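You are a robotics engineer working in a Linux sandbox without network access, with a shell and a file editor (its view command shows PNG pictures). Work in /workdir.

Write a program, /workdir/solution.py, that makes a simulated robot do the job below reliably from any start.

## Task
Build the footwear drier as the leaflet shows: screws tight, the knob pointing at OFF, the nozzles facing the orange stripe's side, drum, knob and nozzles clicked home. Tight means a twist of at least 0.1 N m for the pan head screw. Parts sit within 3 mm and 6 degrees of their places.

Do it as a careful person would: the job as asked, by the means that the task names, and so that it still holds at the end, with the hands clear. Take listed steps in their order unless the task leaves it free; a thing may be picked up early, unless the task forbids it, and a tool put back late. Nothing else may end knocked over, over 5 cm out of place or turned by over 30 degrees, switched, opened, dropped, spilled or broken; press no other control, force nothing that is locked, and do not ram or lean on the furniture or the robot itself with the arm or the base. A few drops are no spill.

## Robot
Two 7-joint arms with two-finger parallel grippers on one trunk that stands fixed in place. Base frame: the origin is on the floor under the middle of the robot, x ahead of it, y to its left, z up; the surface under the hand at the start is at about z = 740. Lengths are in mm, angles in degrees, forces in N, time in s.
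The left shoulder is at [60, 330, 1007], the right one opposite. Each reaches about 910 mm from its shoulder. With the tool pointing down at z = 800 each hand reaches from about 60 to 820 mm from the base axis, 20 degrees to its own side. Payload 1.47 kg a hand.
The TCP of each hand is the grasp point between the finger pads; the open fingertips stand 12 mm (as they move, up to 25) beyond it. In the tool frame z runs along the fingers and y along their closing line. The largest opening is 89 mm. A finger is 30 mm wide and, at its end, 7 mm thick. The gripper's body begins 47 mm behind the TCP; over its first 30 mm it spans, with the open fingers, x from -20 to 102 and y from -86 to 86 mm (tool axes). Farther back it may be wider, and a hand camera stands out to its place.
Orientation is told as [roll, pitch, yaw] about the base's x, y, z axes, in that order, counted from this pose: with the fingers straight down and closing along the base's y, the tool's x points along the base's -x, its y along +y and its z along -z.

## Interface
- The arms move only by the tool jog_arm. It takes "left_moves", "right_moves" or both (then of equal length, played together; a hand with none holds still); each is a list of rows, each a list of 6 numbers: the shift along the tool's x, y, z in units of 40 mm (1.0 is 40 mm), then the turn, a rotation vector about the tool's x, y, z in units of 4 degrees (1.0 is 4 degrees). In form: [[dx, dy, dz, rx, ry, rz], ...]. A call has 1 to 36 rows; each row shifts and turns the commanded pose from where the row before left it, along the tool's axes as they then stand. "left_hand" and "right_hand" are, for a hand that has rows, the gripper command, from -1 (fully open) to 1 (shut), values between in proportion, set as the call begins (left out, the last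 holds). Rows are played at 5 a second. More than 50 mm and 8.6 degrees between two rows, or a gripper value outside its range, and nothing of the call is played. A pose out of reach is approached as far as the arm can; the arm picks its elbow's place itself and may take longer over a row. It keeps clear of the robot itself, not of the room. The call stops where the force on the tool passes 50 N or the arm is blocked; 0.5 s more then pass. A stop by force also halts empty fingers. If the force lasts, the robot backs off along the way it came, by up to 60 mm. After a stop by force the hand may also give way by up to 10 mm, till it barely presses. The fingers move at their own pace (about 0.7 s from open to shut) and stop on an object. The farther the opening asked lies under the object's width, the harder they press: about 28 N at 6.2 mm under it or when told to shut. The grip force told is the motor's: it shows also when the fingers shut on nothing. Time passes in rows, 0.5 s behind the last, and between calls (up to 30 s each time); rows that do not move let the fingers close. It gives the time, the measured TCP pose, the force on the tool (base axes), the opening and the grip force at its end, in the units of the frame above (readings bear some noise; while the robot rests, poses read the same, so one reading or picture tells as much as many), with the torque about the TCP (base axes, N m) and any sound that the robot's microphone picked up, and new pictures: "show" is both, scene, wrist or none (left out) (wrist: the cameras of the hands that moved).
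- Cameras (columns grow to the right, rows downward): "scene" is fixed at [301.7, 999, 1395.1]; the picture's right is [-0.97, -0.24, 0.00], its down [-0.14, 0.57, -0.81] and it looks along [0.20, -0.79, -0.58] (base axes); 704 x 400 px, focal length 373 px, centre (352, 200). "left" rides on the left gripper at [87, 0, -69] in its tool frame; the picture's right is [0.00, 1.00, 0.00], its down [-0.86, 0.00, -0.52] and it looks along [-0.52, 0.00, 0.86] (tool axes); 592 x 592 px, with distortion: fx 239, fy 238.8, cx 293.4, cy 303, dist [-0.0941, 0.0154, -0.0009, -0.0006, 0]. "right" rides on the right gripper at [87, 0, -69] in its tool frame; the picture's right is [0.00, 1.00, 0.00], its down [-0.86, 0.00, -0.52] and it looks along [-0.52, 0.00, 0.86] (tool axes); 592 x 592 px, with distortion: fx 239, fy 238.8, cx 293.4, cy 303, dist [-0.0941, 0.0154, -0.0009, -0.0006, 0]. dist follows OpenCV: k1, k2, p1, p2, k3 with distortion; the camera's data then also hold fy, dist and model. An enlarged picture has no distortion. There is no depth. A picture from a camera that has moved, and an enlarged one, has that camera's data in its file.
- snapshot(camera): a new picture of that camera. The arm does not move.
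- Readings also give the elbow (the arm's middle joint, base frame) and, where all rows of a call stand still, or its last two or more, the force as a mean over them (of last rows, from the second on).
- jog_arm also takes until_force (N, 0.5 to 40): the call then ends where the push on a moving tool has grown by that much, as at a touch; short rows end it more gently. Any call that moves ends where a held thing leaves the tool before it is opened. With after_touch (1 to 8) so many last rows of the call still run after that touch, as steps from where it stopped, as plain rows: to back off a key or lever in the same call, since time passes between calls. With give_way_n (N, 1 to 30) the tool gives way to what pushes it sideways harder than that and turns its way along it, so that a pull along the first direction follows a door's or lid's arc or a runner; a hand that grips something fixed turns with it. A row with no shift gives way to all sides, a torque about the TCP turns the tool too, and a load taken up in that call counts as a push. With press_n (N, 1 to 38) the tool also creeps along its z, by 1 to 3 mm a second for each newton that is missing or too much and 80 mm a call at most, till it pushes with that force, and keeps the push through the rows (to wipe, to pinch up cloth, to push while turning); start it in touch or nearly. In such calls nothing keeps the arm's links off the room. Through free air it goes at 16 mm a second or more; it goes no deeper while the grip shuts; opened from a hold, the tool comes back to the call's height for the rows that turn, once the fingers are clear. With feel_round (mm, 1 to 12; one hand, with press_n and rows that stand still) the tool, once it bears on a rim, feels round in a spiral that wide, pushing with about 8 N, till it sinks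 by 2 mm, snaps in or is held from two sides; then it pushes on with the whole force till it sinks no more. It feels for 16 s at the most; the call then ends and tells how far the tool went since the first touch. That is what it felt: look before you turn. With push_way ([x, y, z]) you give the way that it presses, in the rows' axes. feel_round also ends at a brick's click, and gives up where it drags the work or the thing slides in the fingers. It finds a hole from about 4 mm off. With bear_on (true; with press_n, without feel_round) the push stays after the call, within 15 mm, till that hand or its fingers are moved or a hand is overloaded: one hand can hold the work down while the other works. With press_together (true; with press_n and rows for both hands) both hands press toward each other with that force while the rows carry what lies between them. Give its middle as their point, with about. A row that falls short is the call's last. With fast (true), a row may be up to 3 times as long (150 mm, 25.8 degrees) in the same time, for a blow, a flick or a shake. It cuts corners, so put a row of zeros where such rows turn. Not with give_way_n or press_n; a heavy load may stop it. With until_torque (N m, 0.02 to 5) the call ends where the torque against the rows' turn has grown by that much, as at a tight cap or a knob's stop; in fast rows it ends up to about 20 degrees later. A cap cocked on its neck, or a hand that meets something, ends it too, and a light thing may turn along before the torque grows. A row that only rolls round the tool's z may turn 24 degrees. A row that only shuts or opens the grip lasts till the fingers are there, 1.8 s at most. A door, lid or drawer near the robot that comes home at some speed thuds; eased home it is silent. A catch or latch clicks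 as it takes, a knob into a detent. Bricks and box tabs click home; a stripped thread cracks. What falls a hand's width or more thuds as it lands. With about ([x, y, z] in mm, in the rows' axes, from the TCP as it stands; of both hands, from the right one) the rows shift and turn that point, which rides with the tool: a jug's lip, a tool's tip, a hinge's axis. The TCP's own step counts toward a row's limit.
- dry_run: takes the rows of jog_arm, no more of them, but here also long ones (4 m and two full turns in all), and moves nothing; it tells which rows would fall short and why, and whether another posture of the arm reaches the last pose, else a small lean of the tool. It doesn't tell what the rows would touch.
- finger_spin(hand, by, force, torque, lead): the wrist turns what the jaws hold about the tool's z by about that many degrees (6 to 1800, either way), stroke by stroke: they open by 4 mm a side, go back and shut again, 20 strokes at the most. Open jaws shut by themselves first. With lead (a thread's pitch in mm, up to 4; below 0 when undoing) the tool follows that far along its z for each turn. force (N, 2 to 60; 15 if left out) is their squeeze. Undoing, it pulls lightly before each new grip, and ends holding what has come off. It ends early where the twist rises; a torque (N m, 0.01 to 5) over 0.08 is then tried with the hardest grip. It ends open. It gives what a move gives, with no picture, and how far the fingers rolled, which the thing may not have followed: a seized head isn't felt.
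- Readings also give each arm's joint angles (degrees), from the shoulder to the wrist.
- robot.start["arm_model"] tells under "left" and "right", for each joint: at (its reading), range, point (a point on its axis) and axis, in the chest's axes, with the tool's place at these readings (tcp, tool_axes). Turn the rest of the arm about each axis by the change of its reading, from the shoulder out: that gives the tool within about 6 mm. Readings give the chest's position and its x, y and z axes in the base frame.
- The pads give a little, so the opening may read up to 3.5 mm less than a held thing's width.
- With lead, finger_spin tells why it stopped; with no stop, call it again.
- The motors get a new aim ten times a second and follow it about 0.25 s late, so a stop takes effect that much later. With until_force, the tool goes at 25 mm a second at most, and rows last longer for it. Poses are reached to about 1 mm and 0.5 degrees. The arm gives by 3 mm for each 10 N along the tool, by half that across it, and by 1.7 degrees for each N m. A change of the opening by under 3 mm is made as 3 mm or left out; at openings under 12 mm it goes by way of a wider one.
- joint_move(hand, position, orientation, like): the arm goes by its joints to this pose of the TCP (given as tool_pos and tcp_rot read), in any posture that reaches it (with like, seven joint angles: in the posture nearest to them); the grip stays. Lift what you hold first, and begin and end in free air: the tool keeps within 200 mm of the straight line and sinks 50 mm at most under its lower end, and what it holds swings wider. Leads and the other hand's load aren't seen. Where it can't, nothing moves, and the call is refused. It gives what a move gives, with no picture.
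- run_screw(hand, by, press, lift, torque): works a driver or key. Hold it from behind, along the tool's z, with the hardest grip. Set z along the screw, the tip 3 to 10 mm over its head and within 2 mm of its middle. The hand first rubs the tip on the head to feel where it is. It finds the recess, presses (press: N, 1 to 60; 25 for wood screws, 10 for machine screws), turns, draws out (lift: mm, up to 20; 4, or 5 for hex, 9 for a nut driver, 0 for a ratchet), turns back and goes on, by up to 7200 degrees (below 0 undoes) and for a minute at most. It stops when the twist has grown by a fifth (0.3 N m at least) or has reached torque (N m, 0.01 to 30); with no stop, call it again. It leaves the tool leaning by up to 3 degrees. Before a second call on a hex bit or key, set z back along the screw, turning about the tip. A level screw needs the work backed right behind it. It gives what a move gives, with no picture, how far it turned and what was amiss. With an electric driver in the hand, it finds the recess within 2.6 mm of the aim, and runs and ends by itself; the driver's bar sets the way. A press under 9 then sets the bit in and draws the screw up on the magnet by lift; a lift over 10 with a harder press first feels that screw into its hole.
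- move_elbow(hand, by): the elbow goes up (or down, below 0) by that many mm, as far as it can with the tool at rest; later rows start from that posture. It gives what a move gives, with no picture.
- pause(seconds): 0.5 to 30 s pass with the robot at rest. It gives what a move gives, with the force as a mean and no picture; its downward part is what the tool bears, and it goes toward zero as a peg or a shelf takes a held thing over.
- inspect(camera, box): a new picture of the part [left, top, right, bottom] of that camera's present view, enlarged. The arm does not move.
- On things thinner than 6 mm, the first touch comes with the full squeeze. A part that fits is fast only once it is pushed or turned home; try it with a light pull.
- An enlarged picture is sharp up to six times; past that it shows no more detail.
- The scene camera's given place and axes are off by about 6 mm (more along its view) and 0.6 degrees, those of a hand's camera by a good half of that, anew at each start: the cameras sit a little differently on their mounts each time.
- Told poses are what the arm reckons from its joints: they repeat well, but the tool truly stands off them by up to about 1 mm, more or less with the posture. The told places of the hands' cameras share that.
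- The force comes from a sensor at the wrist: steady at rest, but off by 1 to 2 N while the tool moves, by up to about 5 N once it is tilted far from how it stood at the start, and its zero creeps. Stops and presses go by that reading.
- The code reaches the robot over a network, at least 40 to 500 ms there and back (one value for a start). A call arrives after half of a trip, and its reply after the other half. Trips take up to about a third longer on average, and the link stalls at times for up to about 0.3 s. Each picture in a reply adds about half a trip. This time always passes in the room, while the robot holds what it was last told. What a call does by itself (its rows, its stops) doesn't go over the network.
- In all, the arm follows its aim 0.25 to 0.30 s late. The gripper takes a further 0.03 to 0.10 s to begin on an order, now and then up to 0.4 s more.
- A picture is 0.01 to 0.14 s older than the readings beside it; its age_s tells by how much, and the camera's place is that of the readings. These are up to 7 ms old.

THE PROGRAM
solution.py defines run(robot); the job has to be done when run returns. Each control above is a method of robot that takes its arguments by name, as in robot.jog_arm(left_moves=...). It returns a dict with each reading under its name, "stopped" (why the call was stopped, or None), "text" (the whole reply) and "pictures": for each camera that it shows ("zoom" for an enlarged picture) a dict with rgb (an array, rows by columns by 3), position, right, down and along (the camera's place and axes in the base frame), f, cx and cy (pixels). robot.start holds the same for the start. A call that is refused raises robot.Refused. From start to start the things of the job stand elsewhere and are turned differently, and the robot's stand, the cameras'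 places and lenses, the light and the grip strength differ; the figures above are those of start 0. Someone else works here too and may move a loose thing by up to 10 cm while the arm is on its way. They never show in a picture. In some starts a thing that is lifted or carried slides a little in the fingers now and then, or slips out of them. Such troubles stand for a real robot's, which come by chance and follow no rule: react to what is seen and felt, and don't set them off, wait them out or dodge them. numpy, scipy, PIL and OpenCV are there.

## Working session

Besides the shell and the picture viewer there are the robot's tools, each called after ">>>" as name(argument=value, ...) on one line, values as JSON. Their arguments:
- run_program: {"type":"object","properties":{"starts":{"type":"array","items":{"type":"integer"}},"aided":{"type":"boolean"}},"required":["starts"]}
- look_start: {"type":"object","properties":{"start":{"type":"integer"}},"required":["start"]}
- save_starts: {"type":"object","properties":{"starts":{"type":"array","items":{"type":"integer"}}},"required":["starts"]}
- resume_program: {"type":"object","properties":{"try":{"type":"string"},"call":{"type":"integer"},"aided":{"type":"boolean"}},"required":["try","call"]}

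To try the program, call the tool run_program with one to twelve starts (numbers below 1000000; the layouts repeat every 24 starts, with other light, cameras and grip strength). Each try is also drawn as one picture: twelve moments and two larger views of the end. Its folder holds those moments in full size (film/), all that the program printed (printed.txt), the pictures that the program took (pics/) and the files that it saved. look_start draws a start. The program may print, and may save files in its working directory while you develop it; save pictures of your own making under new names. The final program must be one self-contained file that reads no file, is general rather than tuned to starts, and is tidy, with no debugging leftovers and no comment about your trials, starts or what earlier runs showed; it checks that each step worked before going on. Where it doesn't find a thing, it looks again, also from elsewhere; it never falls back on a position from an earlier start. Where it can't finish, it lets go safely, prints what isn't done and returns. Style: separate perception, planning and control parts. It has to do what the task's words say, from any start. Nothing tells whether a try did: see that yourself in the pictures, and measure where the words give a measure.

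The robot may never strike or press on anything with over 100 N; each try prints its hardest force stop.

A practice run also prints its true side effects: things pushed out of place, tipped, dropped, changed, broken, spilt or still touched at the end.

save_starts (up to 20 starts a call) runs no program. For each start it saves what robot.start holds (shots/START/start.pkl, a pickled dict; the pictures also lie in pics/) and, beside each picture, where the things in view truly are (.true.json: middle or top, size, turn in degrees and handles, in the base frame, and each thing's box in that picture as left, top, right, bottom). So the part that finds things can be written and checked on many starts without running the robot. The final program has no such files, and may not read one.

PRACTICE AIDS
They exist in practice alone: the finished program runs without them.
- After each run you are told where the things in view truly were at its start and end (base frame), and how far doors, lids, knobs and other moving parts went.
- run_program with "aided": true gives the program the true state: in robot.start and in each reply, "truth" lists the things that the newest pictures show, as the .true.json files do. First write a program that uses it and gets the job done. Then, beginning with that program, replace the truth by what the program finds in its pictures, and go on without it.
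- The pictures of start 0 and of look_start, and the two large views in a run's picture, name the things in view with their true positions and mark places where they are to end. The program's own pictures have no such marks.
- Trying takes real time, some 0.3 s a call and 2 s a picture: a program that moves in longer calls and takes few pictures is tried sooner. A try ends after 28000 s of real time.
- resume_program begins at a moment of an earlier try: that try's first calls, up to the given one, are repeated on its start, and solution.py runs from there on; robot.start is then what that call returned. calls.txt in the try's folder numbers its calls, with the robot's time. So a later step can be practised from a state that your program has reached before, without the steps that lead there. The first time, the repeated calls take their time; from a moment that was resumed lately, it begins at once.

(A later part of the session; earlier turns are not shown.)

```bash
cd /workdir && ls -la dev dev/src && wc -l dev/src/* && cat dev/src/10_geometry.py dev/src/20_models.py
```

```text
dev:
total 76
drwxr-xr-x 4 agent agent 4096 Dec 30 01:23 .
drwxr-xr-x 9 agent agent 4096 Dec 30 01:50 ..
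-rw-r--r-- 1 agent agent 2545 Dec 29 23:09 ba.py
-rw-r--r-- 1 agent agent 6135 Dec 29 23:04 base.py
-rw-r--r-- 1 agent agent  176 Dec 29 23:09 cal0.npy
-rw-r--r-- 1 agent agent 7407 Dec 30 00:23 exp.py
-rwxr-xr-x 1 agent agent  138 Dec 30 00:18 lg.sh
-rw-r--r-- 1 agent agent 1468 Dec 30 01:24 load.py
-rw-r--r-- 1 agent agent 2041 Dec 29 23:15 meas.py
-rwxr-xr-x 1 agent agent  179 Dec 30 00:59 mkexp.sh
-rw-r--r-- 1 agent agent  853 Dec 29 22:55 mont.py
-rw-r--r-- 1 agent agent  256 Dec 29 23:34 mountL.npy
-rw-r--r-- 1 agent agent  256 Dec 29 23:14 mountR.npy
drwxr-xr-x 2 agent agent 4096 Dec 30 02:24 old
-rw-r--r-- 1 agent agent  474 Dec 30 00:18 pm.py
-rw-r--r-- 1 agent agent 1564 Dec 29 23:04 rect.py
drwxr-xr-x 2 agent agent 4096 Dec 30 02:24 src

dev/src:
total 88
drwxr-xr-x 2 agent agent  4096 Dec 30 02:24 .
drwxr-xr-x 4 agent agent  4096 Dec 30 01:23 ..
-rw-r--r-- 1 agent agent 11132 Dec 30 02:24 10_geometry.py
-rw-r--r-- 1 agent agent  6351 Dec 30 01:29 20_models.py
-rw-r--r-- 1 agent agent  6498 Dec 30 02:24 25_kinds.py
-rw-r--r-- 1 agent agent 10923 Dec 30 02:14 30_fit.py
-rw-r--r-- 1 agent agent 11798 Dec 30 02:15 35_search.py
-rw-r--r-- 1 agent agent  3986 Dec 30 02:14 40_world.py
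-rw-r--r-- 1 agent agent 21980 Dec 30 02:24 50_planning.py
  283 dev/src/10_geometry.py
  135 dev/src/20_models.py
  115 dev/src/25_kinds.py
  194 dev/src/30_fit.py
  213 dev/src/35_search.py
   83 dev/src/40_world.py
  395 dev/src/50_planning.py
 1418 total
"""Builds the footwear drier that the leaflet shows.

Lengths are in mm, angles in degrees, forces in N. A pose is a 4 x 4 matrix in the robot's base frame.

The file has five parts:
  GEOMETRY    poses, convex solids, and the shapes of the parts and of the gripper
  PERCEPTION  finds those shapes in pictures and keeps a model of the table top
  PLANNING    arm kinematics, collision tests, and the choice of grips, views and free places
  CONTROL     the robot's calls: moving, looking, gripping, pressing
  JOB         the leaflet's steps, each with its check
"""
import collections
import functools
import itertools

import cv2
import numpy as np
from scipy.spatial import ConvexHull, cKDTree
from scipy.spatial.transform import Rotation

cv2.setNumThreads(1)


# ======================================================================================================
# GEOMETRY
# ======================================================================================================

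X, Y, Z = np.eye(3)
inv = np.linalg.inv
norm = np.linalg.norm


def unit(vector):
    vector = np.asarray(vector, float)
    return vector / np.maximum(norm(vector, axis=-1, keepdims=True), 1e-12)


def frame(axes=np.eye(3), origin=(0, 0, 0)):
    pose = np.eye(4)
    pose[:3, :3], pose[:3, 3] = axes, origin
    return pose


def shift(x=0.0, y=0.0, z=0.0):
    return frame(origin=(x, y, z))


def turn(axis, degrees):
    return frame(Rotation.from_rotvec(np.radians(degrees) * unit(axis)).as_matrix())


def about(point, motion):
    """The same motion, with its turn made about the given point."""
    return shift(*point) @ motion @ shift(*-np.asarray(point, float))


def carry(pose, points):
    return points @ pose[:3, :3].T + pose[:3, 3]


def carry_all(poses, points):
    """The points as each of the poses carries them."""
    return points @ poses[:, :3, :3].transpose(0, 2, 1) + poses[:, None, :3, 3]


def moved(poses, shifts):
    """The poses, each moved by its own shift."""
    poses = poses + np.zeros(np.shape(shifts)[:-1] + (4, 4))
    poses[..., :3, 3] += shifts
    return poses


def shifted(poses, shifts):
    """Each of the poses moved by each of the shifts."""
    return moved(poses, shifts[:, None]).reshape(-1, 4, 4)


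def twist_of(pose):
    """Shift (mm) and rotation vector (degrees) of a pose."""
    return np.r_[pose[:3, 3], np.degrees(Rotation.from_matrix(pose[:3, :3]).as_rotvec())]


def pose_of(twist):
    return frame(Rotation.from_rotvec(np.radians(twist[3:])).as_matrix(), twist[:3])


def between(start, end, share):
    """The pose that lies this share of the way along the straight line from start to end."""
    return start @ pose_of(twist_of(inv(start) @ end) * share)


def gap(a, b):
    """Distance and angle between two poses."""
    twist = twist_of(inv(a) @ b)
    return norm(twist[:3]), norm(twist[3:])


def angle_between(a, b):
    return np.degrees(np.arccos(np.clip(unit(a) @ unit(b), -1, 1)))


def swing(a, b):
    """The smallest turn that takes direction a to direction b."""
    axis = np.cross(a, b)
    if norm(axis) < 1e-9:
        axis = np.cross(a, X if abs(unit(a)[0]) < 0.9 else Y)
    return turn(axis, angle_between(a, b))


def heading(direction):
    return np.degrees(np.arctan2(direction[1], direction[0]))


def bearing(degrees):
    return np.array([np.cos(np.radians(degrees)), np.sin(np.radians(degrees)), 0.0])


def wrap(degrees):
    return (degrees + 180) % 360 - 180


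def lathe(*profile, at=(0, 0), sides=32):
    """Corners of a round body about an upright axis, from (radius, height) pairs."""
    ring = np.array([bearing(360 * k / sides) for k in range(sides)])
    return np.vstack([ring * radius + (*at, height) for radius, height in profile])


def slab(*profile, at=(0, 0)):
    """Corners of an oblong body, from (length, width, height) triples."""
    ring = np.array([(1, 1, 0), (-1, 1, 0), (-1, -1, 0), (1, -1, 0)]) / 2
    return np.vstack([ring * (length, width, 0) + (*at, height) for length, width, height in profile])


def along_lines(starts, ends, spacing):
    """Points spread over straight lines, and the index of each point's line."""
    counts = np.maximum(1, np.round(norm(ends - starts, axis=1) / spacing)).astype(int)
    line = np.repeat(np.arange(len(starts)), counts)
    share = (np.arange(counts.sum()) - (np.cumsum(counts) - counts)[line] + 0.5) / counts[line]
    return starts[line] + share[:, None] * (ends - starts)[line], line


class Solid:
    """A convex body, which may have a convex cavity. Sharp ones show their creases."""

    def __init__(self, corners, cavity=None, sharp=True):
        self.hull = ConvexHull(corners)
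        self.corners = corners[self.hull.vertices]
        self.planes = np.unique(np.round(self.hull.equations, 5), axis=0)
        self.sharp = sharp
        self.cavity = None if cavity is None else Solid(cavity)
        self.centre = (corners.min(0) + corners.max(0)) / 2
        self.radius = norm(corners - self.centre, axis=1).max()

    def distance(self, points):
        """How far points lie outside the body (a lower bound); below zero inside."""
        outside = (points @ self.planes[:, :3].T + self.planes[:, 3]).max(1)
        return outside if self.cavity is None else np.maximum(outside, -self.cavity.distance(points))

    def _crossing(self, eye, points, grown):
        """The stretch of each ray from the eye (0) to a point (1) that lies within the convex hull."""
        first = self.planes[:, :3] @ eye + self.planes[:, 3] - grown
        slope = (points - eye) @ self.planes[:, :3].T
        slope[np.abs(slope) < 1e-9] = 1e-9
        at = -first / slope
        return np.where(slope < 0, at, 0).max(1), np.where(slope > 0, at, 9).min(1)

    def hides(self, eye, points, slack):
        """Which points the body hides from the eye; the last stretch (slack) of each ray does not count."""
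        rays = points - eye
        lengths = norm(rays, axis=1)
        nearest = np.clip(rays @ (self.centre - eye) / lengths ** 2, 0, 1)
        close = np.flatnonzero(norm(eye + nearest[:, None] * rays - self.centre, axis=1) < self.radius)
        hidden = np.zeros(len(points), bool)
        if len(close):
            enter, leave = self._crossing(eye, points[close], -0.2)
            leave = np.minimum(leave, 1 - slack / lengths[close])
            hit = enter < leave
            if self.cavity is not None:
                free_from, free_to = self.cavity._crossing(eye, points[close], 0.2)
                hit &= (enter < free_from) | (leave > free_to)
            hidden[close] = hit
        return hidden

    def edges(self, spacing):
        """Rows of: a point on an edge, the edge's direction, and the normals of the two faces that meet there."""
        hull = self.hull
        face, corner = np.nonzero(hull.neighbors > np.arange(len(hull.neighbors))[:, None])
        one, other = hull.equations[face, :3], hull.equations[hull.neighbors[face, corner], :3]
        starts = hull.points[hull.simplices[face, (corner + 1) % 3]]
        ends = hull.points[hull.simplices[face, (corner + 2) % 3]]
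        real = (one * other).sum(1) < 0.99999
        points, line = along_lines(starts[real], ends[real], spacing)
        return np.c_[points, unit(ends - starts)[real][line], one[real][line], other[real][line]]

    def frame_points(self):
        return np.vstack([self.corners, self.edges(25)[:, :3]])

    def skin(self, spacing):
        """Points spread evenly over the surface."""
        pieces = []
        for a, b, c in self.hull.points[self.hull.simplices]:
            count = int(np.ceil(2 * max(norm(b - a), norm(c - a), norm(c - b)) / spacing))
            i, j = np.nonzero(np.add.outer(np.arange(count + 1), np.arange(count + 1)) <= count)
            pieces.append(a + np.outer(i / count, b - a) + np.outer(j / count, c - a))
        points = np.vstack(pieces)
        points = points[np.unique(np.round(points / spacing), axis=0, return_index=True)[1]]
        if self.cavity is not None:
            points = np.vstack([points, self.cavity.skin(spacing)])
            points = points[self.distance(points) < 0.05]
        return points


class Shape:
    """Solids that make up one thing, with the closed lines (rims, marks) that show on them."""

    def __init__(self, solids, lines=(), spacing=2.0):
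        self.solids, self.spacing = solids, spacing
        self.corners = np.vstack([solid.corners for solid in solids] or lines)
        self.centre = (self.corners.min(0) + self.corners.max(0)) / 2
        self.radius = norm(self.corners - self.centre, axis=1).max()
        edges = [solid.edges(spacing) for solid in solids]
        creases = [solid.sharp & ((e[:, 6:9] * e[:, 9:]).sum(1) < 0.9) for solid, e in zip(solids, edges)]
        for loop in lines:
            ends = np.roll(loop, -1, axis=0)
            points, line = along_lines(loop, ends, spacing)
            edges.append(np.c_[points, unit(ends - loop)[line], np.zeros((len(points), 6))])
            creases.append(np.ones(len(points), bool))
        self.edges, self.creases = np.vstack(edges), np.concatenate(creases)

    def skin(self):
        points = np.vstack([solid.skin(1.5 * self.spacing) for solid in self.solids])
        return np.random.default_rng(0).permutation(points[self.distance(points) > -0.3])

    def distance(self, points):
        return np.min([solid.distance(points) for solid in self.solids], axis=0)

    def outline(self, eye):
        """Points and directions of the edges that face the eye: creases and the silhouette."""
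        toward = eye - self.edges[:, :3]
        one, other = (toward * self.edges[:, 6:9]).sum(1) >= 0, (toward * self.edges[:, 9:]).sum(1) >= 0
        shown = (one != other) | (self.creases & one)
        return self.edges[shown, :3], self.edges[shown, 3:6]


class Body:
    """A shape at a pose."""

    def __init__(self, shape, pose):
        self.shape, self.pose = shape, pose

    @property
    def centre(self):
        return carry(self.pose, self.shape.centre)

    def skin(self):
        return carry(self.pose, self.shape.skin)

    def depth_of(self, points):
        """How deep the points lie in the body; below zero outside."""
        local = carry(inv(self.pose), points)
        depth = self.shape.radius - norm(local - self.shape.centre, axis=1)
        near = depth > -20
        depth[near] = -self.shape.distance(local[near])
        return depth

    def hides(self, eye, points, slack=1.5):
        back = inv(self.pose)
        eye, points = carry(back, eye), carry(back, points)
        rays = points - eye
        nearest = np.clip(rays @ (self.shape.centre - eye) / (rays * rays).sum(1), 0, 1)
        hidden = np.zeros(len(points), bool)
        close = np.flatnonzero(norm(eye + nearest[:, None] * rays - self.shape.centre, axis=1) < self.shape.radius)
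        for solid in self.shape.solids:
            if not len(close):
                break
            hit = solid.hides(eye, points[close], slack)
            hidden[close[hit]] = True
            close = close[~hit]
        return hidden


# ---- The shapes. Each has its origin under its middle; the drier's front (the orange stripe) is toward -y. ----

TABLE = 740.0                                   # height of the table top
FLOOR, LEDGE = 8.0, 52.0                        # heights of the case's floor and of the posts that bear the plate
SOCKETS = [(x, y) for y in (50, -50) for x in (-70, 70)]
SCREW_HOLES = [(-96, 0), (96, 0)]
HOLSTER = (28, 33)                              # the hole in the jig's post, in which the screwdriver stands


def box(xs, ys, zs):
    return np.array(list(itertools.product(xs, ys, zs)), float)


def tube(outer, inner, low, high, at=(0, 0)):
    return Solid(lathe((outer, low), (outer, high), at=at), lathe((inner, low - 1), (inner, high + 1), at=at))


def block(length, width, low, high, at=(0, 0), bevel=0.0):
    top = [(length - 2 * bevel, width - 2 * bevel, high)] if bevel else []
    return Solid(slab((length, width, low), (length, width, high - bevel), *top, at=at))


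def peg(radius, low, high, at=(0, 0), bevel=0.0):
    top = [(radius - bevel, high)] if bevel else []
    return Solid(lathe((radius, low), (radius, high - bevel), *top, at=at))


def case_shape():
    pockets = [(23.2, 51.2, 22, (-58, 0)), (23.2, 51.2, 22, (58, 0)), (41.2, 41.2, 17, (0, -48)),
               (71.2, 9.2, 22.5, (0, 60))]
    solids = [Solid(slab((220, 170, 0), (220, 170, 59)), slab((212, 162, FLOOR), (212, 162, 60))),
              tube(22, 18.6, FLOOR, 15.5, (0, 12))]
    lines = [slab((214.5, 164.5, 59)), lathe((19.8, 15.5), at=(0, 12))]
    for length, width, top, at in pockets:
        solids.append(Solid(slab((length + 6, width + 6, FLOOR), (length + 6, width + 6, top), at=at),
                            slab((length, width, 0), (length, width, 60), at=at)))
        lines.append(slab((length + 2.4, width + 2.4, top), at=at))
    for at in SCREW_HOLES:
        solids.append(tube(7.5, 3.2, FLOOR, LEDGE, at))
        lines.append(lathe((3.2, LEDGE), at=at))
    solids += [block(9, 9, FLOOR, LEDGE, (x, y)) for x in (-101.5, 101.5) for y in (-76.5, 76.5)]
    return Shape(solids, lines)


def plate_shape():
    solids = [block(211, 161, 0, 6), tube(19, 15.6, 6, 14.7, (0, 45))]
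    lines = [lathe((16.8, 14.7), at=(0, 45)), lathe((5, 6), at=(0, -48)), lathe((3, 6), at=(0, -25))]
    for at in SOCKETS:
        solids.append(tube(18.5, 13.4, 6, 30, at))
        lines.append(lathe((14.8, 30), at=at))
    return Shape(solids, lines + [lathe((3.5, 6), at=at) for at in SCREW_HOLES])


def pipe_shape(length):
    wall = Solid(lathe((12, 0), (13, 1), (13, length - 1), (12, length)), lathe((10, -1), (10, length + 1)))
    return Shape([wall], [lathe((10, 0)), lathe((10, length))])


SPOUT = shift(z=28) @ turn(X, 79)


def nozzle_shape():
    shoulder = [(10.4 + 6.1 * np.cos(a), 38.6 + 6.1 * np.sin(a)) for a in np.radians([0, 20, 40, 60, 75])]
    cap = Solid(lathe((16.5, 0), *shoulder, (7.4, 45.8), (1, 46.2)), lathe((13.4, -1), (13.4, 14)))
    spout = Solid(carry(SPOUT, lathe((12.5, 0), (13.4, 34.5))), carry(SPOUT, lathe((11, 24), (11, 36))))
    return Shape([cap, spout], [lathe((16.5, 13.8)), lathe((13.9, 0)), carry(SPOUT, lathe((11, 34.5)))], 1.5)


def drum_shape():
    cup = Solid(lathe((26, 0), (26, 17)), lathe((21, 2.7), (21, 18)))
    return Shape([cup, peg(7, 2.7, 17)], [lathe((21, 17))], 1.5)


def heater_shape():
    fins = Solid(slab((22, 37, 0), (22, 37, 39)), sharp=False)
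    return Shape([fins] + [block(22, 6.5, 0, 40, (0, y)) for y in (-21.75, 21.75)], spacing=1.5)


def knob_shape():
    """Its pointer points along y."""
    return Shape([peg(15.9, 0, 12), peg(15, 12, 16.7, bevel=1.3)], [slab((3.5, 13, 17), at=(0, 7))], 1.0)


def screw_shape():
    return Shape([Solid(lathe((2.2, 0), (2.8, 0.7), (2.8, 16))), peg(5.5, 16, 20, bevel=1)], spacing=0.7)


def jig_shape():
    post = Solid(slab((34, 33.5, 11.5), (34, 33.5, 84.5), at=HOLSTER), lathe((4, 11.5), (4, 86), at=HOLSTER))
    holes = [lathe((3.5, 19.7), at=(-28.5, y)) for y in (-30, 10)]
    return Shape([block(95, 110, 0, 11.5), block(38, 80, 11.5, 19.7, (-28.5, -10)), post], holes)


def driver_shape():
    """The screwdriver stands on its tip."""
    return Shape([Solid(lathe((0.8, 0), (3, 4), (3, 102))),
                  Solid(lathe((6, 102), (11.5, 105), (13.5, 110), (13, 126))),
                  Solid(lathe((13, 126), (15.5, 140), (16.8, 155), (16.8, 188.5))),
                  Solid(lathe((16.8, 188.5), (16.6, 196), (14.5, 201), (9, 204), (3, 205)))])


def easel_shape():
    board = np.array([(x + back, y, z) for x, z in ((0, 0), (152, 272)) for y in (-212, 212) for back in (0, 4)])
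    return Shape([Solid(board)], spacing=5.0)


def both_sides(*parts):
    return [Solid(corners * (1, side, 1)) for corners in parts for side in (1, -1)]


def finger_outline(opening):
    """The edges of the wide open fingers that the hand's camera sees best, in the tool's frame."""
    edges = [((-15.1, 0, 7), (-15.1, 0, -25)), ((-12, 0, 9.7), (13, 0, 9.7)), ((-12, 0, -27.4), (11, 0, -27.4)),
             ((15.15, 2.6, 8.85), (15.15, 6.2, 8.85)), ((15.15, 7.1, 8), (15.15, 7.1, 1)),
             ((7.95, 13.45, -6), (7.95, 13.45, -22)), ((-10, 1.85, -27.8), (10, 1.85, -27.8))]
    return Shape([], [(np.array(edge) + (0, opening / 2, 0)) * (1, side, 1) for edge in edges for side in (1, -1)], 1.0)


@functools.cache
def hand_shape(opening):
    """The room that the gripper takes, in the tool's frame: finger ends, their links, and the body."""
    half, tip = opening / 2, fingertip(opening)
    knee = np.interp(opening, (0, 89), (59, 87)), np.interp(opening, (0, 89), (-42, -70))
    link = (half + 3, tip - 45), (half + 18, tip - 39), (half + 34, tip - 58), knee, (knee[0], -90), (15, -75)
    fingers = both_sides(box((-15.6, 15.6), (half, half + 7), (tip - 40, tip)),
                         box((-8.5, 8.5), (half + 7, half + 14.5), (tip - 40, tip - 7)),
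                         box((-15, 15), (half + 1, half + 18), (tip - 51, tip - 38)),
                         np.array([(x, y, z) for x in (-10, 10) for y, z in link]))
    body = np.vstack([box((-22, 22), (-52, 52), (-47,)), box((-38, 38), (-52, 52), (-85, -160))])
    return Shape(fingers + [Solid(body)], spacing=10)


def fingertip(opening):
    """How far the fingertips stand beyond the TCP."""
    return np.sqrt(55 ** 2 - (opening / 2 - 8.9) ** 2) - 30
```

```bash
cd /workdir && cat dev/src/25_kinds.py dev/src/30_fit.py
```

```text
class Kind:
    """What is known of one sort of thing.

    colours   the colour labels that it mostly shows; also, those that it shows here and there
    spins     the turns that leave it as it is
    downs     its directions that point down where it can be set on the table; odd_downs, where else it may rest
    pinches   where fingers can take it: (point between them, their closing line, width, cost)
    decks     the heights of its flat tops, on which other things may lie
    marks     points on or beside it that show other colours, and these colours
    """

    def __init__(self, name, shape, colours, spins=(np.eye(4),), downs=(-Z,), odd_downs=(), pinches=(), decks=(),
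                 marks=None, also=""):
        self.name, self.shape, self.colours, self.also = name, shape, colours.split(), also.split()
        self.spins, self.pinches, self.decks, self.marks = np.array(spins), pinches, decks, marks
        self.heart = shape.skin.mean(0)
        self.stands = [self._rests(down) for down in downs]
        self.rests = np.vstack(self.stands + [self._rests(down) for down in odd_downs])

    def _rests(self, down):
        """The poses in which it rests with that direction down and its heart over the origin, at every heading."""
        rest = swing(down, -Z)
        rest = shift(*-carry(rest, self.heart)[:2], -carry(rest, self.shape.corners)[:, 2].min()) @ rest
        alike = sum(np.allclose(spin[:3, :3] @ down, down) for spin in self.spins)
        return np.array([turn(Z, yaw) @ rest for yaw in np.arange(0, 360 / alike - 1, 15)])

    def is_at_rest(self, pose):
        """Whether the pose is tilted like one in which the thing rests on level ground."""
        return ((pose @ self.spins)[:, 2, :3] @ self.rests[:, 2, :3].T).max() > np.cos(np.radians(8))

    def turned_like(self, pose, other):
        """Of the poses that look the same as the given one, the one that is turned most like the other."""
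        poses = pose @ self.spins
        pose = poses[np.argmax((poses[:, :3, :3] * other[:3, :3]).sum((1, 2)))]
        return pose @ turn(Z, twist_of(inv(pose) @ other)[5]) if len(self.spins) >= len(ROUND) else pose


def spins_of(count):
    return [turn(Z, 360 * k / count) for k in range(count)]


def across(width, *heights, line=Y, cost=0.0):
    return [((0, 0, height), line, width, cost) for height in heights]


def pipe_kind(name, length, colours):
    spins = [spin @ about((0, 0, length / 2), turn(X, flip)) for flip in (0, 180) for spin in ROUND]
    return Kind(name, pipe_shape(length), colours, spins, odd_downs=[X], also="dark",
                pinches=across(26, length - 20) + across(26, length - 8, length - 45, cost=0.4))


ROUND = spins_of(24)
CASE = Kind("case", case_shape(), "dark grey", decks=[FLOOR], also="pale", pinches=[
    *(((x, y, 48), Y, 4, 0) for x in (-60, 0, 60) for y in (-83, 83)),
    *(((x, y, 48), X, 4, 0) for x in (-108, 108) for y in (-40, 40))])
PLATE = Kind("plate", plate_shape(), "pale grey", decks=[6], also="dark red",
             pinches=[((0, 45, 11), Y, 38, 0)] + [((x, y, 20), unit((x, y, 0)), 37, 1.5) for x, y in SOCKETS])
MOTOR = Kind("motor", Shape([peg(18, 0, 21, bevel=1), peg(2, 21, 31)], spacing=1.5), "pale grey dark shade", ROUND, (-Z, X),
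             pinches=across(36, 15))
DRUM = Kind("drum", drum_shape(), "yellow", ROUND, (-Z, X, Z), pinches=across(52, 9))
HEATER = Kind("heater", heater_shape(), "red grey dark pale shade", spins_of(2), (-Z, X, Y),
              pinches=across(50, 28) + across(22, 28, line=X, cost=0.3), marks=(box((-7, 7), (-22, 22), (5, 20, 35)), "red"))
FILTER = Kind("filter", Shape([block(70, 8, 0, 41, bevel=1)], spacing=1.5), "green pale grey", spins_of(2), (-Z, Y),
              pinches=across(70, 29, line=X) + across(8, 31, cost=0.3), marks=(box((-33, 0, 33), (0,), (3, 20, 39)), "green"))
TIMER = Kind("timer", Shape([block(40, 40, 0, 33.5, bevel=0.8), peg(3, 33.5, 63)], spacing=1.5), "blue", spins_of(4),
             (-Z, X), pinches=across(40, 23))
POD = Kind("pod", Shape([peg(15, 0, 24, bevel=2)], spacing=1.5), "purple", ROUND, (-Z, X), [Z], across(30, 17))
KNOB = Kind("knob", knob_shape(), "dark grey", downs=(-Z, X, -X), odd_downs=(Z, Y, -Y),
            pinches=[((0, 0, 8), bearing(angle), 31.8, 0) for angle in range(0, 180, 15)],
            marks=(box((0,), (3, 5, 7, 9, 11), (17,)), "pale grey"))
SCREW = Kind("screw", screw_shape(), "grey dark pale shade", ROUND, [unit((1, 0, -0.19))], (-Z, Z),
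             across(11, 18) + across(20, 10, line=Z, cost=2.0))
LONG_PIPE, SHORT_PIPE = pipe_kind("long pipe", 160, "dark"), pipe_kind("short pipe", 100, "pale grey")
NOZZLE = Kind("nozzle", nozzle_shape(), "orange wood", downs=(-Z, bearing(-4.6), bearing(184.6)),
              pinches=across(33, 16, 26, line=X) + [((0, -10, 21.5), Y, 53, 0.5)])
DRIVER = Kind("screwdriver", driver_shape(), "yellow dark", ROUND, pinches=across(32, 180))
JIG = Kind("jig", jig_shape(), "wood orange", decks=[11.5, 19.7], also="pale red yellow")
RACK = Kind("rack", Shape([block(250, 60, 0, 10)] + [peg(9, 10, 32, (x, 0), 2) for x in (-96, -32, 32, 96)]),
            "wood orange", spins_of(2), decks=[10])
EASEL = Kind("leaflet", easel_shape(), "pale grey", also="dark table blue purple red green yellow wood orange", marks=(np.vstack([
    box((-10, -30), np.linspace(-200, 200, 9), (0,)), box((0, 10, 20), (-240, -224, 224, 240), (0,))]), "table shade"))
EASEL.rests = np.array([turn(Z, yaw) @ EASEL.rests[0] for yaw in range(-40, 41, 8)])      # it faces the robot

INVENTORY = [EASEL, CASE, PLATE, RACK, JIG, DRIVER, *[LONG_PIPE] * 2, *[SHORT_PIPE] * 2, *[NOZZLE] * 4, *[HEATER] * 2,
             FILTER, TIMER, DRUM, POD, MOTOR, KNOB, *[SCREW] * 2]


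class Thing(Body):
    """A thing of the job. One that is built in, or held, rides on its base."""

    def __init__(self, kind):
        self.kind, self.shape = kind, kind.shape
        self.base, self.local, self.found = None, None, False

    @property
    def pose(self):
        return self.local if self.base is None else self.base.pose @ self.local

    @pose.setter
    def pose(self, pose):
        self.local = pose if self.base is None else inv(self.base.pose) @ pose

    @property
    def heart(self):
        return carry(self.pose, self.kind.heart)

    def ride_on(self, base):
        pose = self.pose
        self.base = base
        self.pose = pose

    def rides_on(self, other):
        return self is other or (isinstance(self.base, Thing) and self.base.rides_on(other))
# ======================================================================================================
# PERCEPTION
# ======================================================================================================

class View:
    """A picture with its camera's pose, and the bodies (the hand) that screen parts of it."""

    def __init__(self, picture, pose, screens=()):
        self.rgb = np.ascontiguousarray(picture["rgb"], np.uint8)
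        self.pose, self.screens = pose, list(screens)
        self.focal = float(picture["f"]), float(picture.get("fy", picture["f"]))
        self.middle = float(picture["cx"]), float(picture["cy"])
        self.lens = [float(term) for term in picture.get("dist", ())]
        self.size = self.rgb.shape[1::-1]
        self.labels = None

    @property
    def eye(self):
        return self.pose[:3, 3]

    def depth(self, points):
        return (points - self.eye) @ self.pose[:3, 2]

    def _image_of(self, points, precision):
        """Columns, rows and depths of points."""
        back = inv(self.pose).astype(precision)
        x, y, depth = back[:3, :3] @ points.reshape(-1, 3).astype(precision, copy=False).T + back[:3, 3:]
        scale = 1 / np.maximum(depth, 1e-3)
        x, y = np.clip(x * scale, -4, 4), np.clip(y * scale, -4, 4)
        if any(self.lens):
            k1, k2, p1, p2, k3 = self.lens
            r2 = x * x + y * y
            radial = 1 + r2 * (k1 + r2 * (k2 + r2 * k3)) + 2 * p2 * x + 2 * p1 * y
            x, y = x * radial + p2 * r2, y * radial + p1 * r2
        return x * self.focal[0] + self.middle[0], y * self.focal[1] + self.middle[1], depth

    def _within(self, columns, rows, depths, border):
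        return ((columns > border) & (columns < self.size[0] - 1 - border) & (depths > 20)
                & (rows > border) & (rows < self.size[1] - 1 - border))

    def project(self, points):
        return np.stack(self._image_of(points, float)[:2], -1).reshape(points.shape[:-1] + (2,))

    def frames(self, points, border=3):
        return self._within(*self._image_of(points, np.float32), border).reshape(points.shape[:-1])

    def sample(self, image, points):
        """The image's values where the points show; zero outside the picture."""
        columns, rows, depths = self._image_of(points, np.float32)
        inside = self._within(columns, rows, depths, 0)
        index = ((rows + 0.5).astype(np.int32) * self.size[0] + (columns + 0.5).astype(np.int32)) * inside
        values = image.reshape((-1,) + image.shape[2:])[index]
        values[~inside] = 0
        return values.reshape(points.shape[:-1] + image.shape[2:])

    def sees(self, points, bodies=()):
        """Which points lie in the picture and are hidden neither by the bodies nor by the hands."""
        seen = self.frames(points)
        for body in (*self.screens, *bodies):
            if seen.any():
                seen[seen] = ~body.hides(self.eye, points[seen])
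        return seen


class EdgeProbe:
    """The picture's contrast across each visible edge point of a body, within reach (mm) of that point."""

    SAMPLES = 20
    MOST_POINTS = 900

    def __init__(self, body, view, others, reach):
        points, directions = body.shape.outline(carry(inv(body.pose), view.eye))
        seen = np.flatnonzero(view.frames(carry(body.pose, points)))
        seen = seen[::1 + len(seen) // (2 * self.MOST_POINTS)]
        seen = seen[view.sees(carry(body.pose, points[seen]), [body, *others])]
        world, ways = carry(body.pose, points[seen]), directions[seen] @ body.pose[:3, :3].T
        scale = view.focal[0] / np.maximum(view.depth(world), 1)
        along = view.project(world + 0.1 * ways) - view.project(world)
        usable = norm(along, axis=1) > 0.03 * scale
        self.view, self.points, self.scale = view, points[seen][usable], scale[usable]
        self.pixels, along = view.project(world[usable]), unit(along[usable])
        self.across = along[:, ::-1] * (1, -1)
        self.step = np.maximum(0.7, reach * self.scale / self.SAMPLES)
        self.contrast = self._contrast(along) if len(self.points) else np.zeros((0, 2 * self.SAMPLES + 1))
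        c = self.contrast
        self.peaks = np.zeros_like(c)
        self.peaks[:, 1:-1] = ((c[:, 1:-1] > c[:, :-2]) & (c[:, 1:-1] >= c[:, 2:])) * c[:, 1:-1] ** 2 / (
            c[:, 1:-1] ** 2 + 6.0 ** 2)
        ticks = np.arange(-self.SAMPLES, self.SAMPLES + 1.0) + np.zeros_like(c)
        ticks[:, 1:-1] += np.clip((c[:, :-2] - c[:, 2:]) / np.minimum(
            2 * (c[:, :-2] - 2 * c[:, 1:-1] + c[:, 2:]), -1e-6), -0.5, 0.5)
        self.places = ticks * (self.step / self.scale)[:, None]

    def _contrast(self, along):
        ticks = np.arange(-self.SAMPLES - 1, self.SAMPLES + 2)
        line = self.pixels[:, None] + (self.step[:, None] * ticks)[..., None] * self.across[:, None]
        low, high = np.maximum(line.min((0, 1)) - 5, 0).astype(int), (line.max((0, 1)) + 6).astype(int)
        image = self.view.rgb[low[1]:high[1], low[0]:high[0]].astype(np.float32)
        image = cv2.GaussianBlur(image, (0, 0), max(0.6, 0.5 * np.median(self.step)))
        colours = 0
        for side in (-1.5, 0, 1.5):
            at = (line + side * along[:, None] - low).astype(np.float32)
            colours = colours + cv2.remap(image, at[..., 0], at[..., 1], cv2.INTER_LINEAR,
                                          borderMode=cv2.BORDER_REPLICATE) / 3
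        return norm(colours[:, 2:] - colours[:, :-2], axis=2) / np.sqrt(np.maximum(self.step, 1))[:, None]

    def offsets(self, pose):
        """How far (mm) each point has moved across its edge when the body stands at this pose."""
        moved = self.view.project(carry(pose, self.points)) - self.pixels
        return (moved * self.across).sum(1) / self.scale

    def slopes(self, pose, pivot):
        """The change of the offsets with a twist of the body about the pivot."""
        world = carry(pose, self.points)
        here = self.view.project(world)
        slope = np.stack([((self.view.project(world + 0.1 * axis) - here) * self.across).sum(1)
                          for axis in np.eye(3)], 1) * 10 / self.scale[:, None]
        return np.c_[slope, np.radians(np.cross(world - pivot, slope))]

    def match(self, pose, width):
        """For each point the distance to the likeliest edge, and the trust in that edge."""
        misses = self.places - self.offsets(pose)[:, None]
        width = np.maximum(width, 0.9 / self.scale)[:, None]
        trust = self.peaks * np.exp(-0.5 * (misses / width) ** 2)
        best = np.arange(len(trust)), trust.argmax(1)
        return misses[best], trust[best]

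    def scores(self, offsets, width):
        """For rows of offsets: how well the moved points lie on edges, summed over the points."""
        spread = np.maximum(width * self.scale / self.step, 1.0)[:, None]
        near = self.peaks.copy()
        for ticks in range(1, 7):
            fade = np.exp(-0.5 * (ticks / spread) ** 2)
            near[:, ticks:] = np.maximum(near[:, ticks:], self.peaks[:, :-ticks] * fade)
            near[:, :-ticks] = np.maximum(near[:, :-ticks], self.peaks[:, ticks:] * fade)
        ticks = np.clip(np.rint(offsets * self.scale / self.step) + self.SAMPLES, 0, 2 * self.SAMPLES).astype(int)
        return near[np.arange(len(near)), ticks].sum(1)


GUESSES = np.vstack([np.zeros(6), np.random.default_rng(0).normal(size=(1500, 6))])


def fit(body, views, leeway, others=(), axes=np.eye(3), pivot=None, blur=0.3):
    """Moves the body so that its edges lie on those in the pictures.

    The leeway tells how far it may be off in shift and turn, along the given axes through the pivot; the blur,
    how truly the shape is drawn (mm). Returns the new pose and the share of its edges that the pictures bear out.
    """
    pivot = body.centre if pivot is None else pivot
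    leeway = np.asarray(leeway, float)
    basis = np.kron(np.eye(2), axes) * leeway
    stray = max(*leeway[:3], np.radians(leeway[3:].max()) * body.shape.radius)
    state, pose = np.zeros(6), body.pose
    for reach, widths in ((max(2.5 * stray, 2.0), np.geomspace(max(stray / 3, 0.6), 0.6, 3)), (2.0, (0.5, 0.4, 0.3))):
        probes = [EdgeProbe(Body(body.shape, pose), view, others, reach) for view in views]
        probes = [probe for probe in probes if len(probe.points)]
        count = sum(len(probe.points) for probe in probes)
        if count < 12:
            return body.pose, 0.0
        slopes = [probe.slopes(pose, pivot + basis[:3] @ state) @ basis for probe in probes]
        if pose is body.pose:
            scores = sum(probe.scores(GUESSES @ slope.T, widths[0]) for probe, slope in zip(probes, slopes))
            state = GUESSES[np.argmax(scores / count - 0.004 * (GUESSES ** 2).sum(1))].copy()
        slopes = np.vstack(slopes)
        for width in np.repeat(widths, 3):
            pose = about(pivot, pose_of(basis @ state)) @ body.pose
            misses, trust = np.hstack([probe.match(pose, width) for probe in probes])
            weighted = slopes.T * trust * min(1.0, 25 / count) / blur ** 2
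            state += np.linalg.solve(weighted @ slopes + np.eye(6), weighted @ misses - state)
        pose = about(pivot, pose_of(basis @ state)) @ body.pose
    return pose, float(np.hstack([probe.match(pose, 0.35)[1] for probe in probes]).mean())


def fit_tilt(bodies, views, pivot):
    """The turn of a camera, about a point in its own frame, that makes its views of standing bodies agree."""
    leeway = np.r_[np.tile((6, 6, 1.0, 1e-3, 1e-3, 2), len(bodies)), 0.4, 0.4, 0.4]
    state, cameras = np.zeros(len(leeway)), [view.pose for view in views]
    poses = [body.pose for body in bodies]
    for reach, widths in ((6.0, (2.5, 1.5, 1.0)), (3.0, (1.0, 0.7, 0.5))):
        probes = [(index, EdgeProbe(Body(body.shape, poses[index]), view, (), reach))
                  for index, body in enumerate(bodies) for view in views]
        slopes = np.vstack([np.c_[np.kron(np.eye(len(bodies))[index], probe.slopes(poses[index], bodies[index].centre)),
                                  -probe.slopes(poses[index], carry(probe.view.pose, pivot))[:, 3:]
                                  @ probe.view.pose[:3, :3]] for index, probe in probes]) * leeway
        for width in np.repeat(widths, 3):
            misses, trust = np.hstack([probe.match(poses[index], width) for index, probe in probes])
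            weighted = slopes.T * trust * 200 / max(len(trust), 200) / 0.4 ** 2
            state += np.linalg.solve(weighted @ slopes + np.eye(len(state)), weighted @ misses - state)
            twists = (state * leeway)[:-3].reshape(-1, 6)
            poses = [about(body.centre, pose_of(twist)) @ body.pose for body, twist in zip(bodies, twists)]
            tilt = about(pivot, pose_of(np.r_[0, 0, 0, (state * leeway)[-3:]]))
            for view, camera in zip(views, cameras):
                view.pose = camera @ tilt
    return tilt
```

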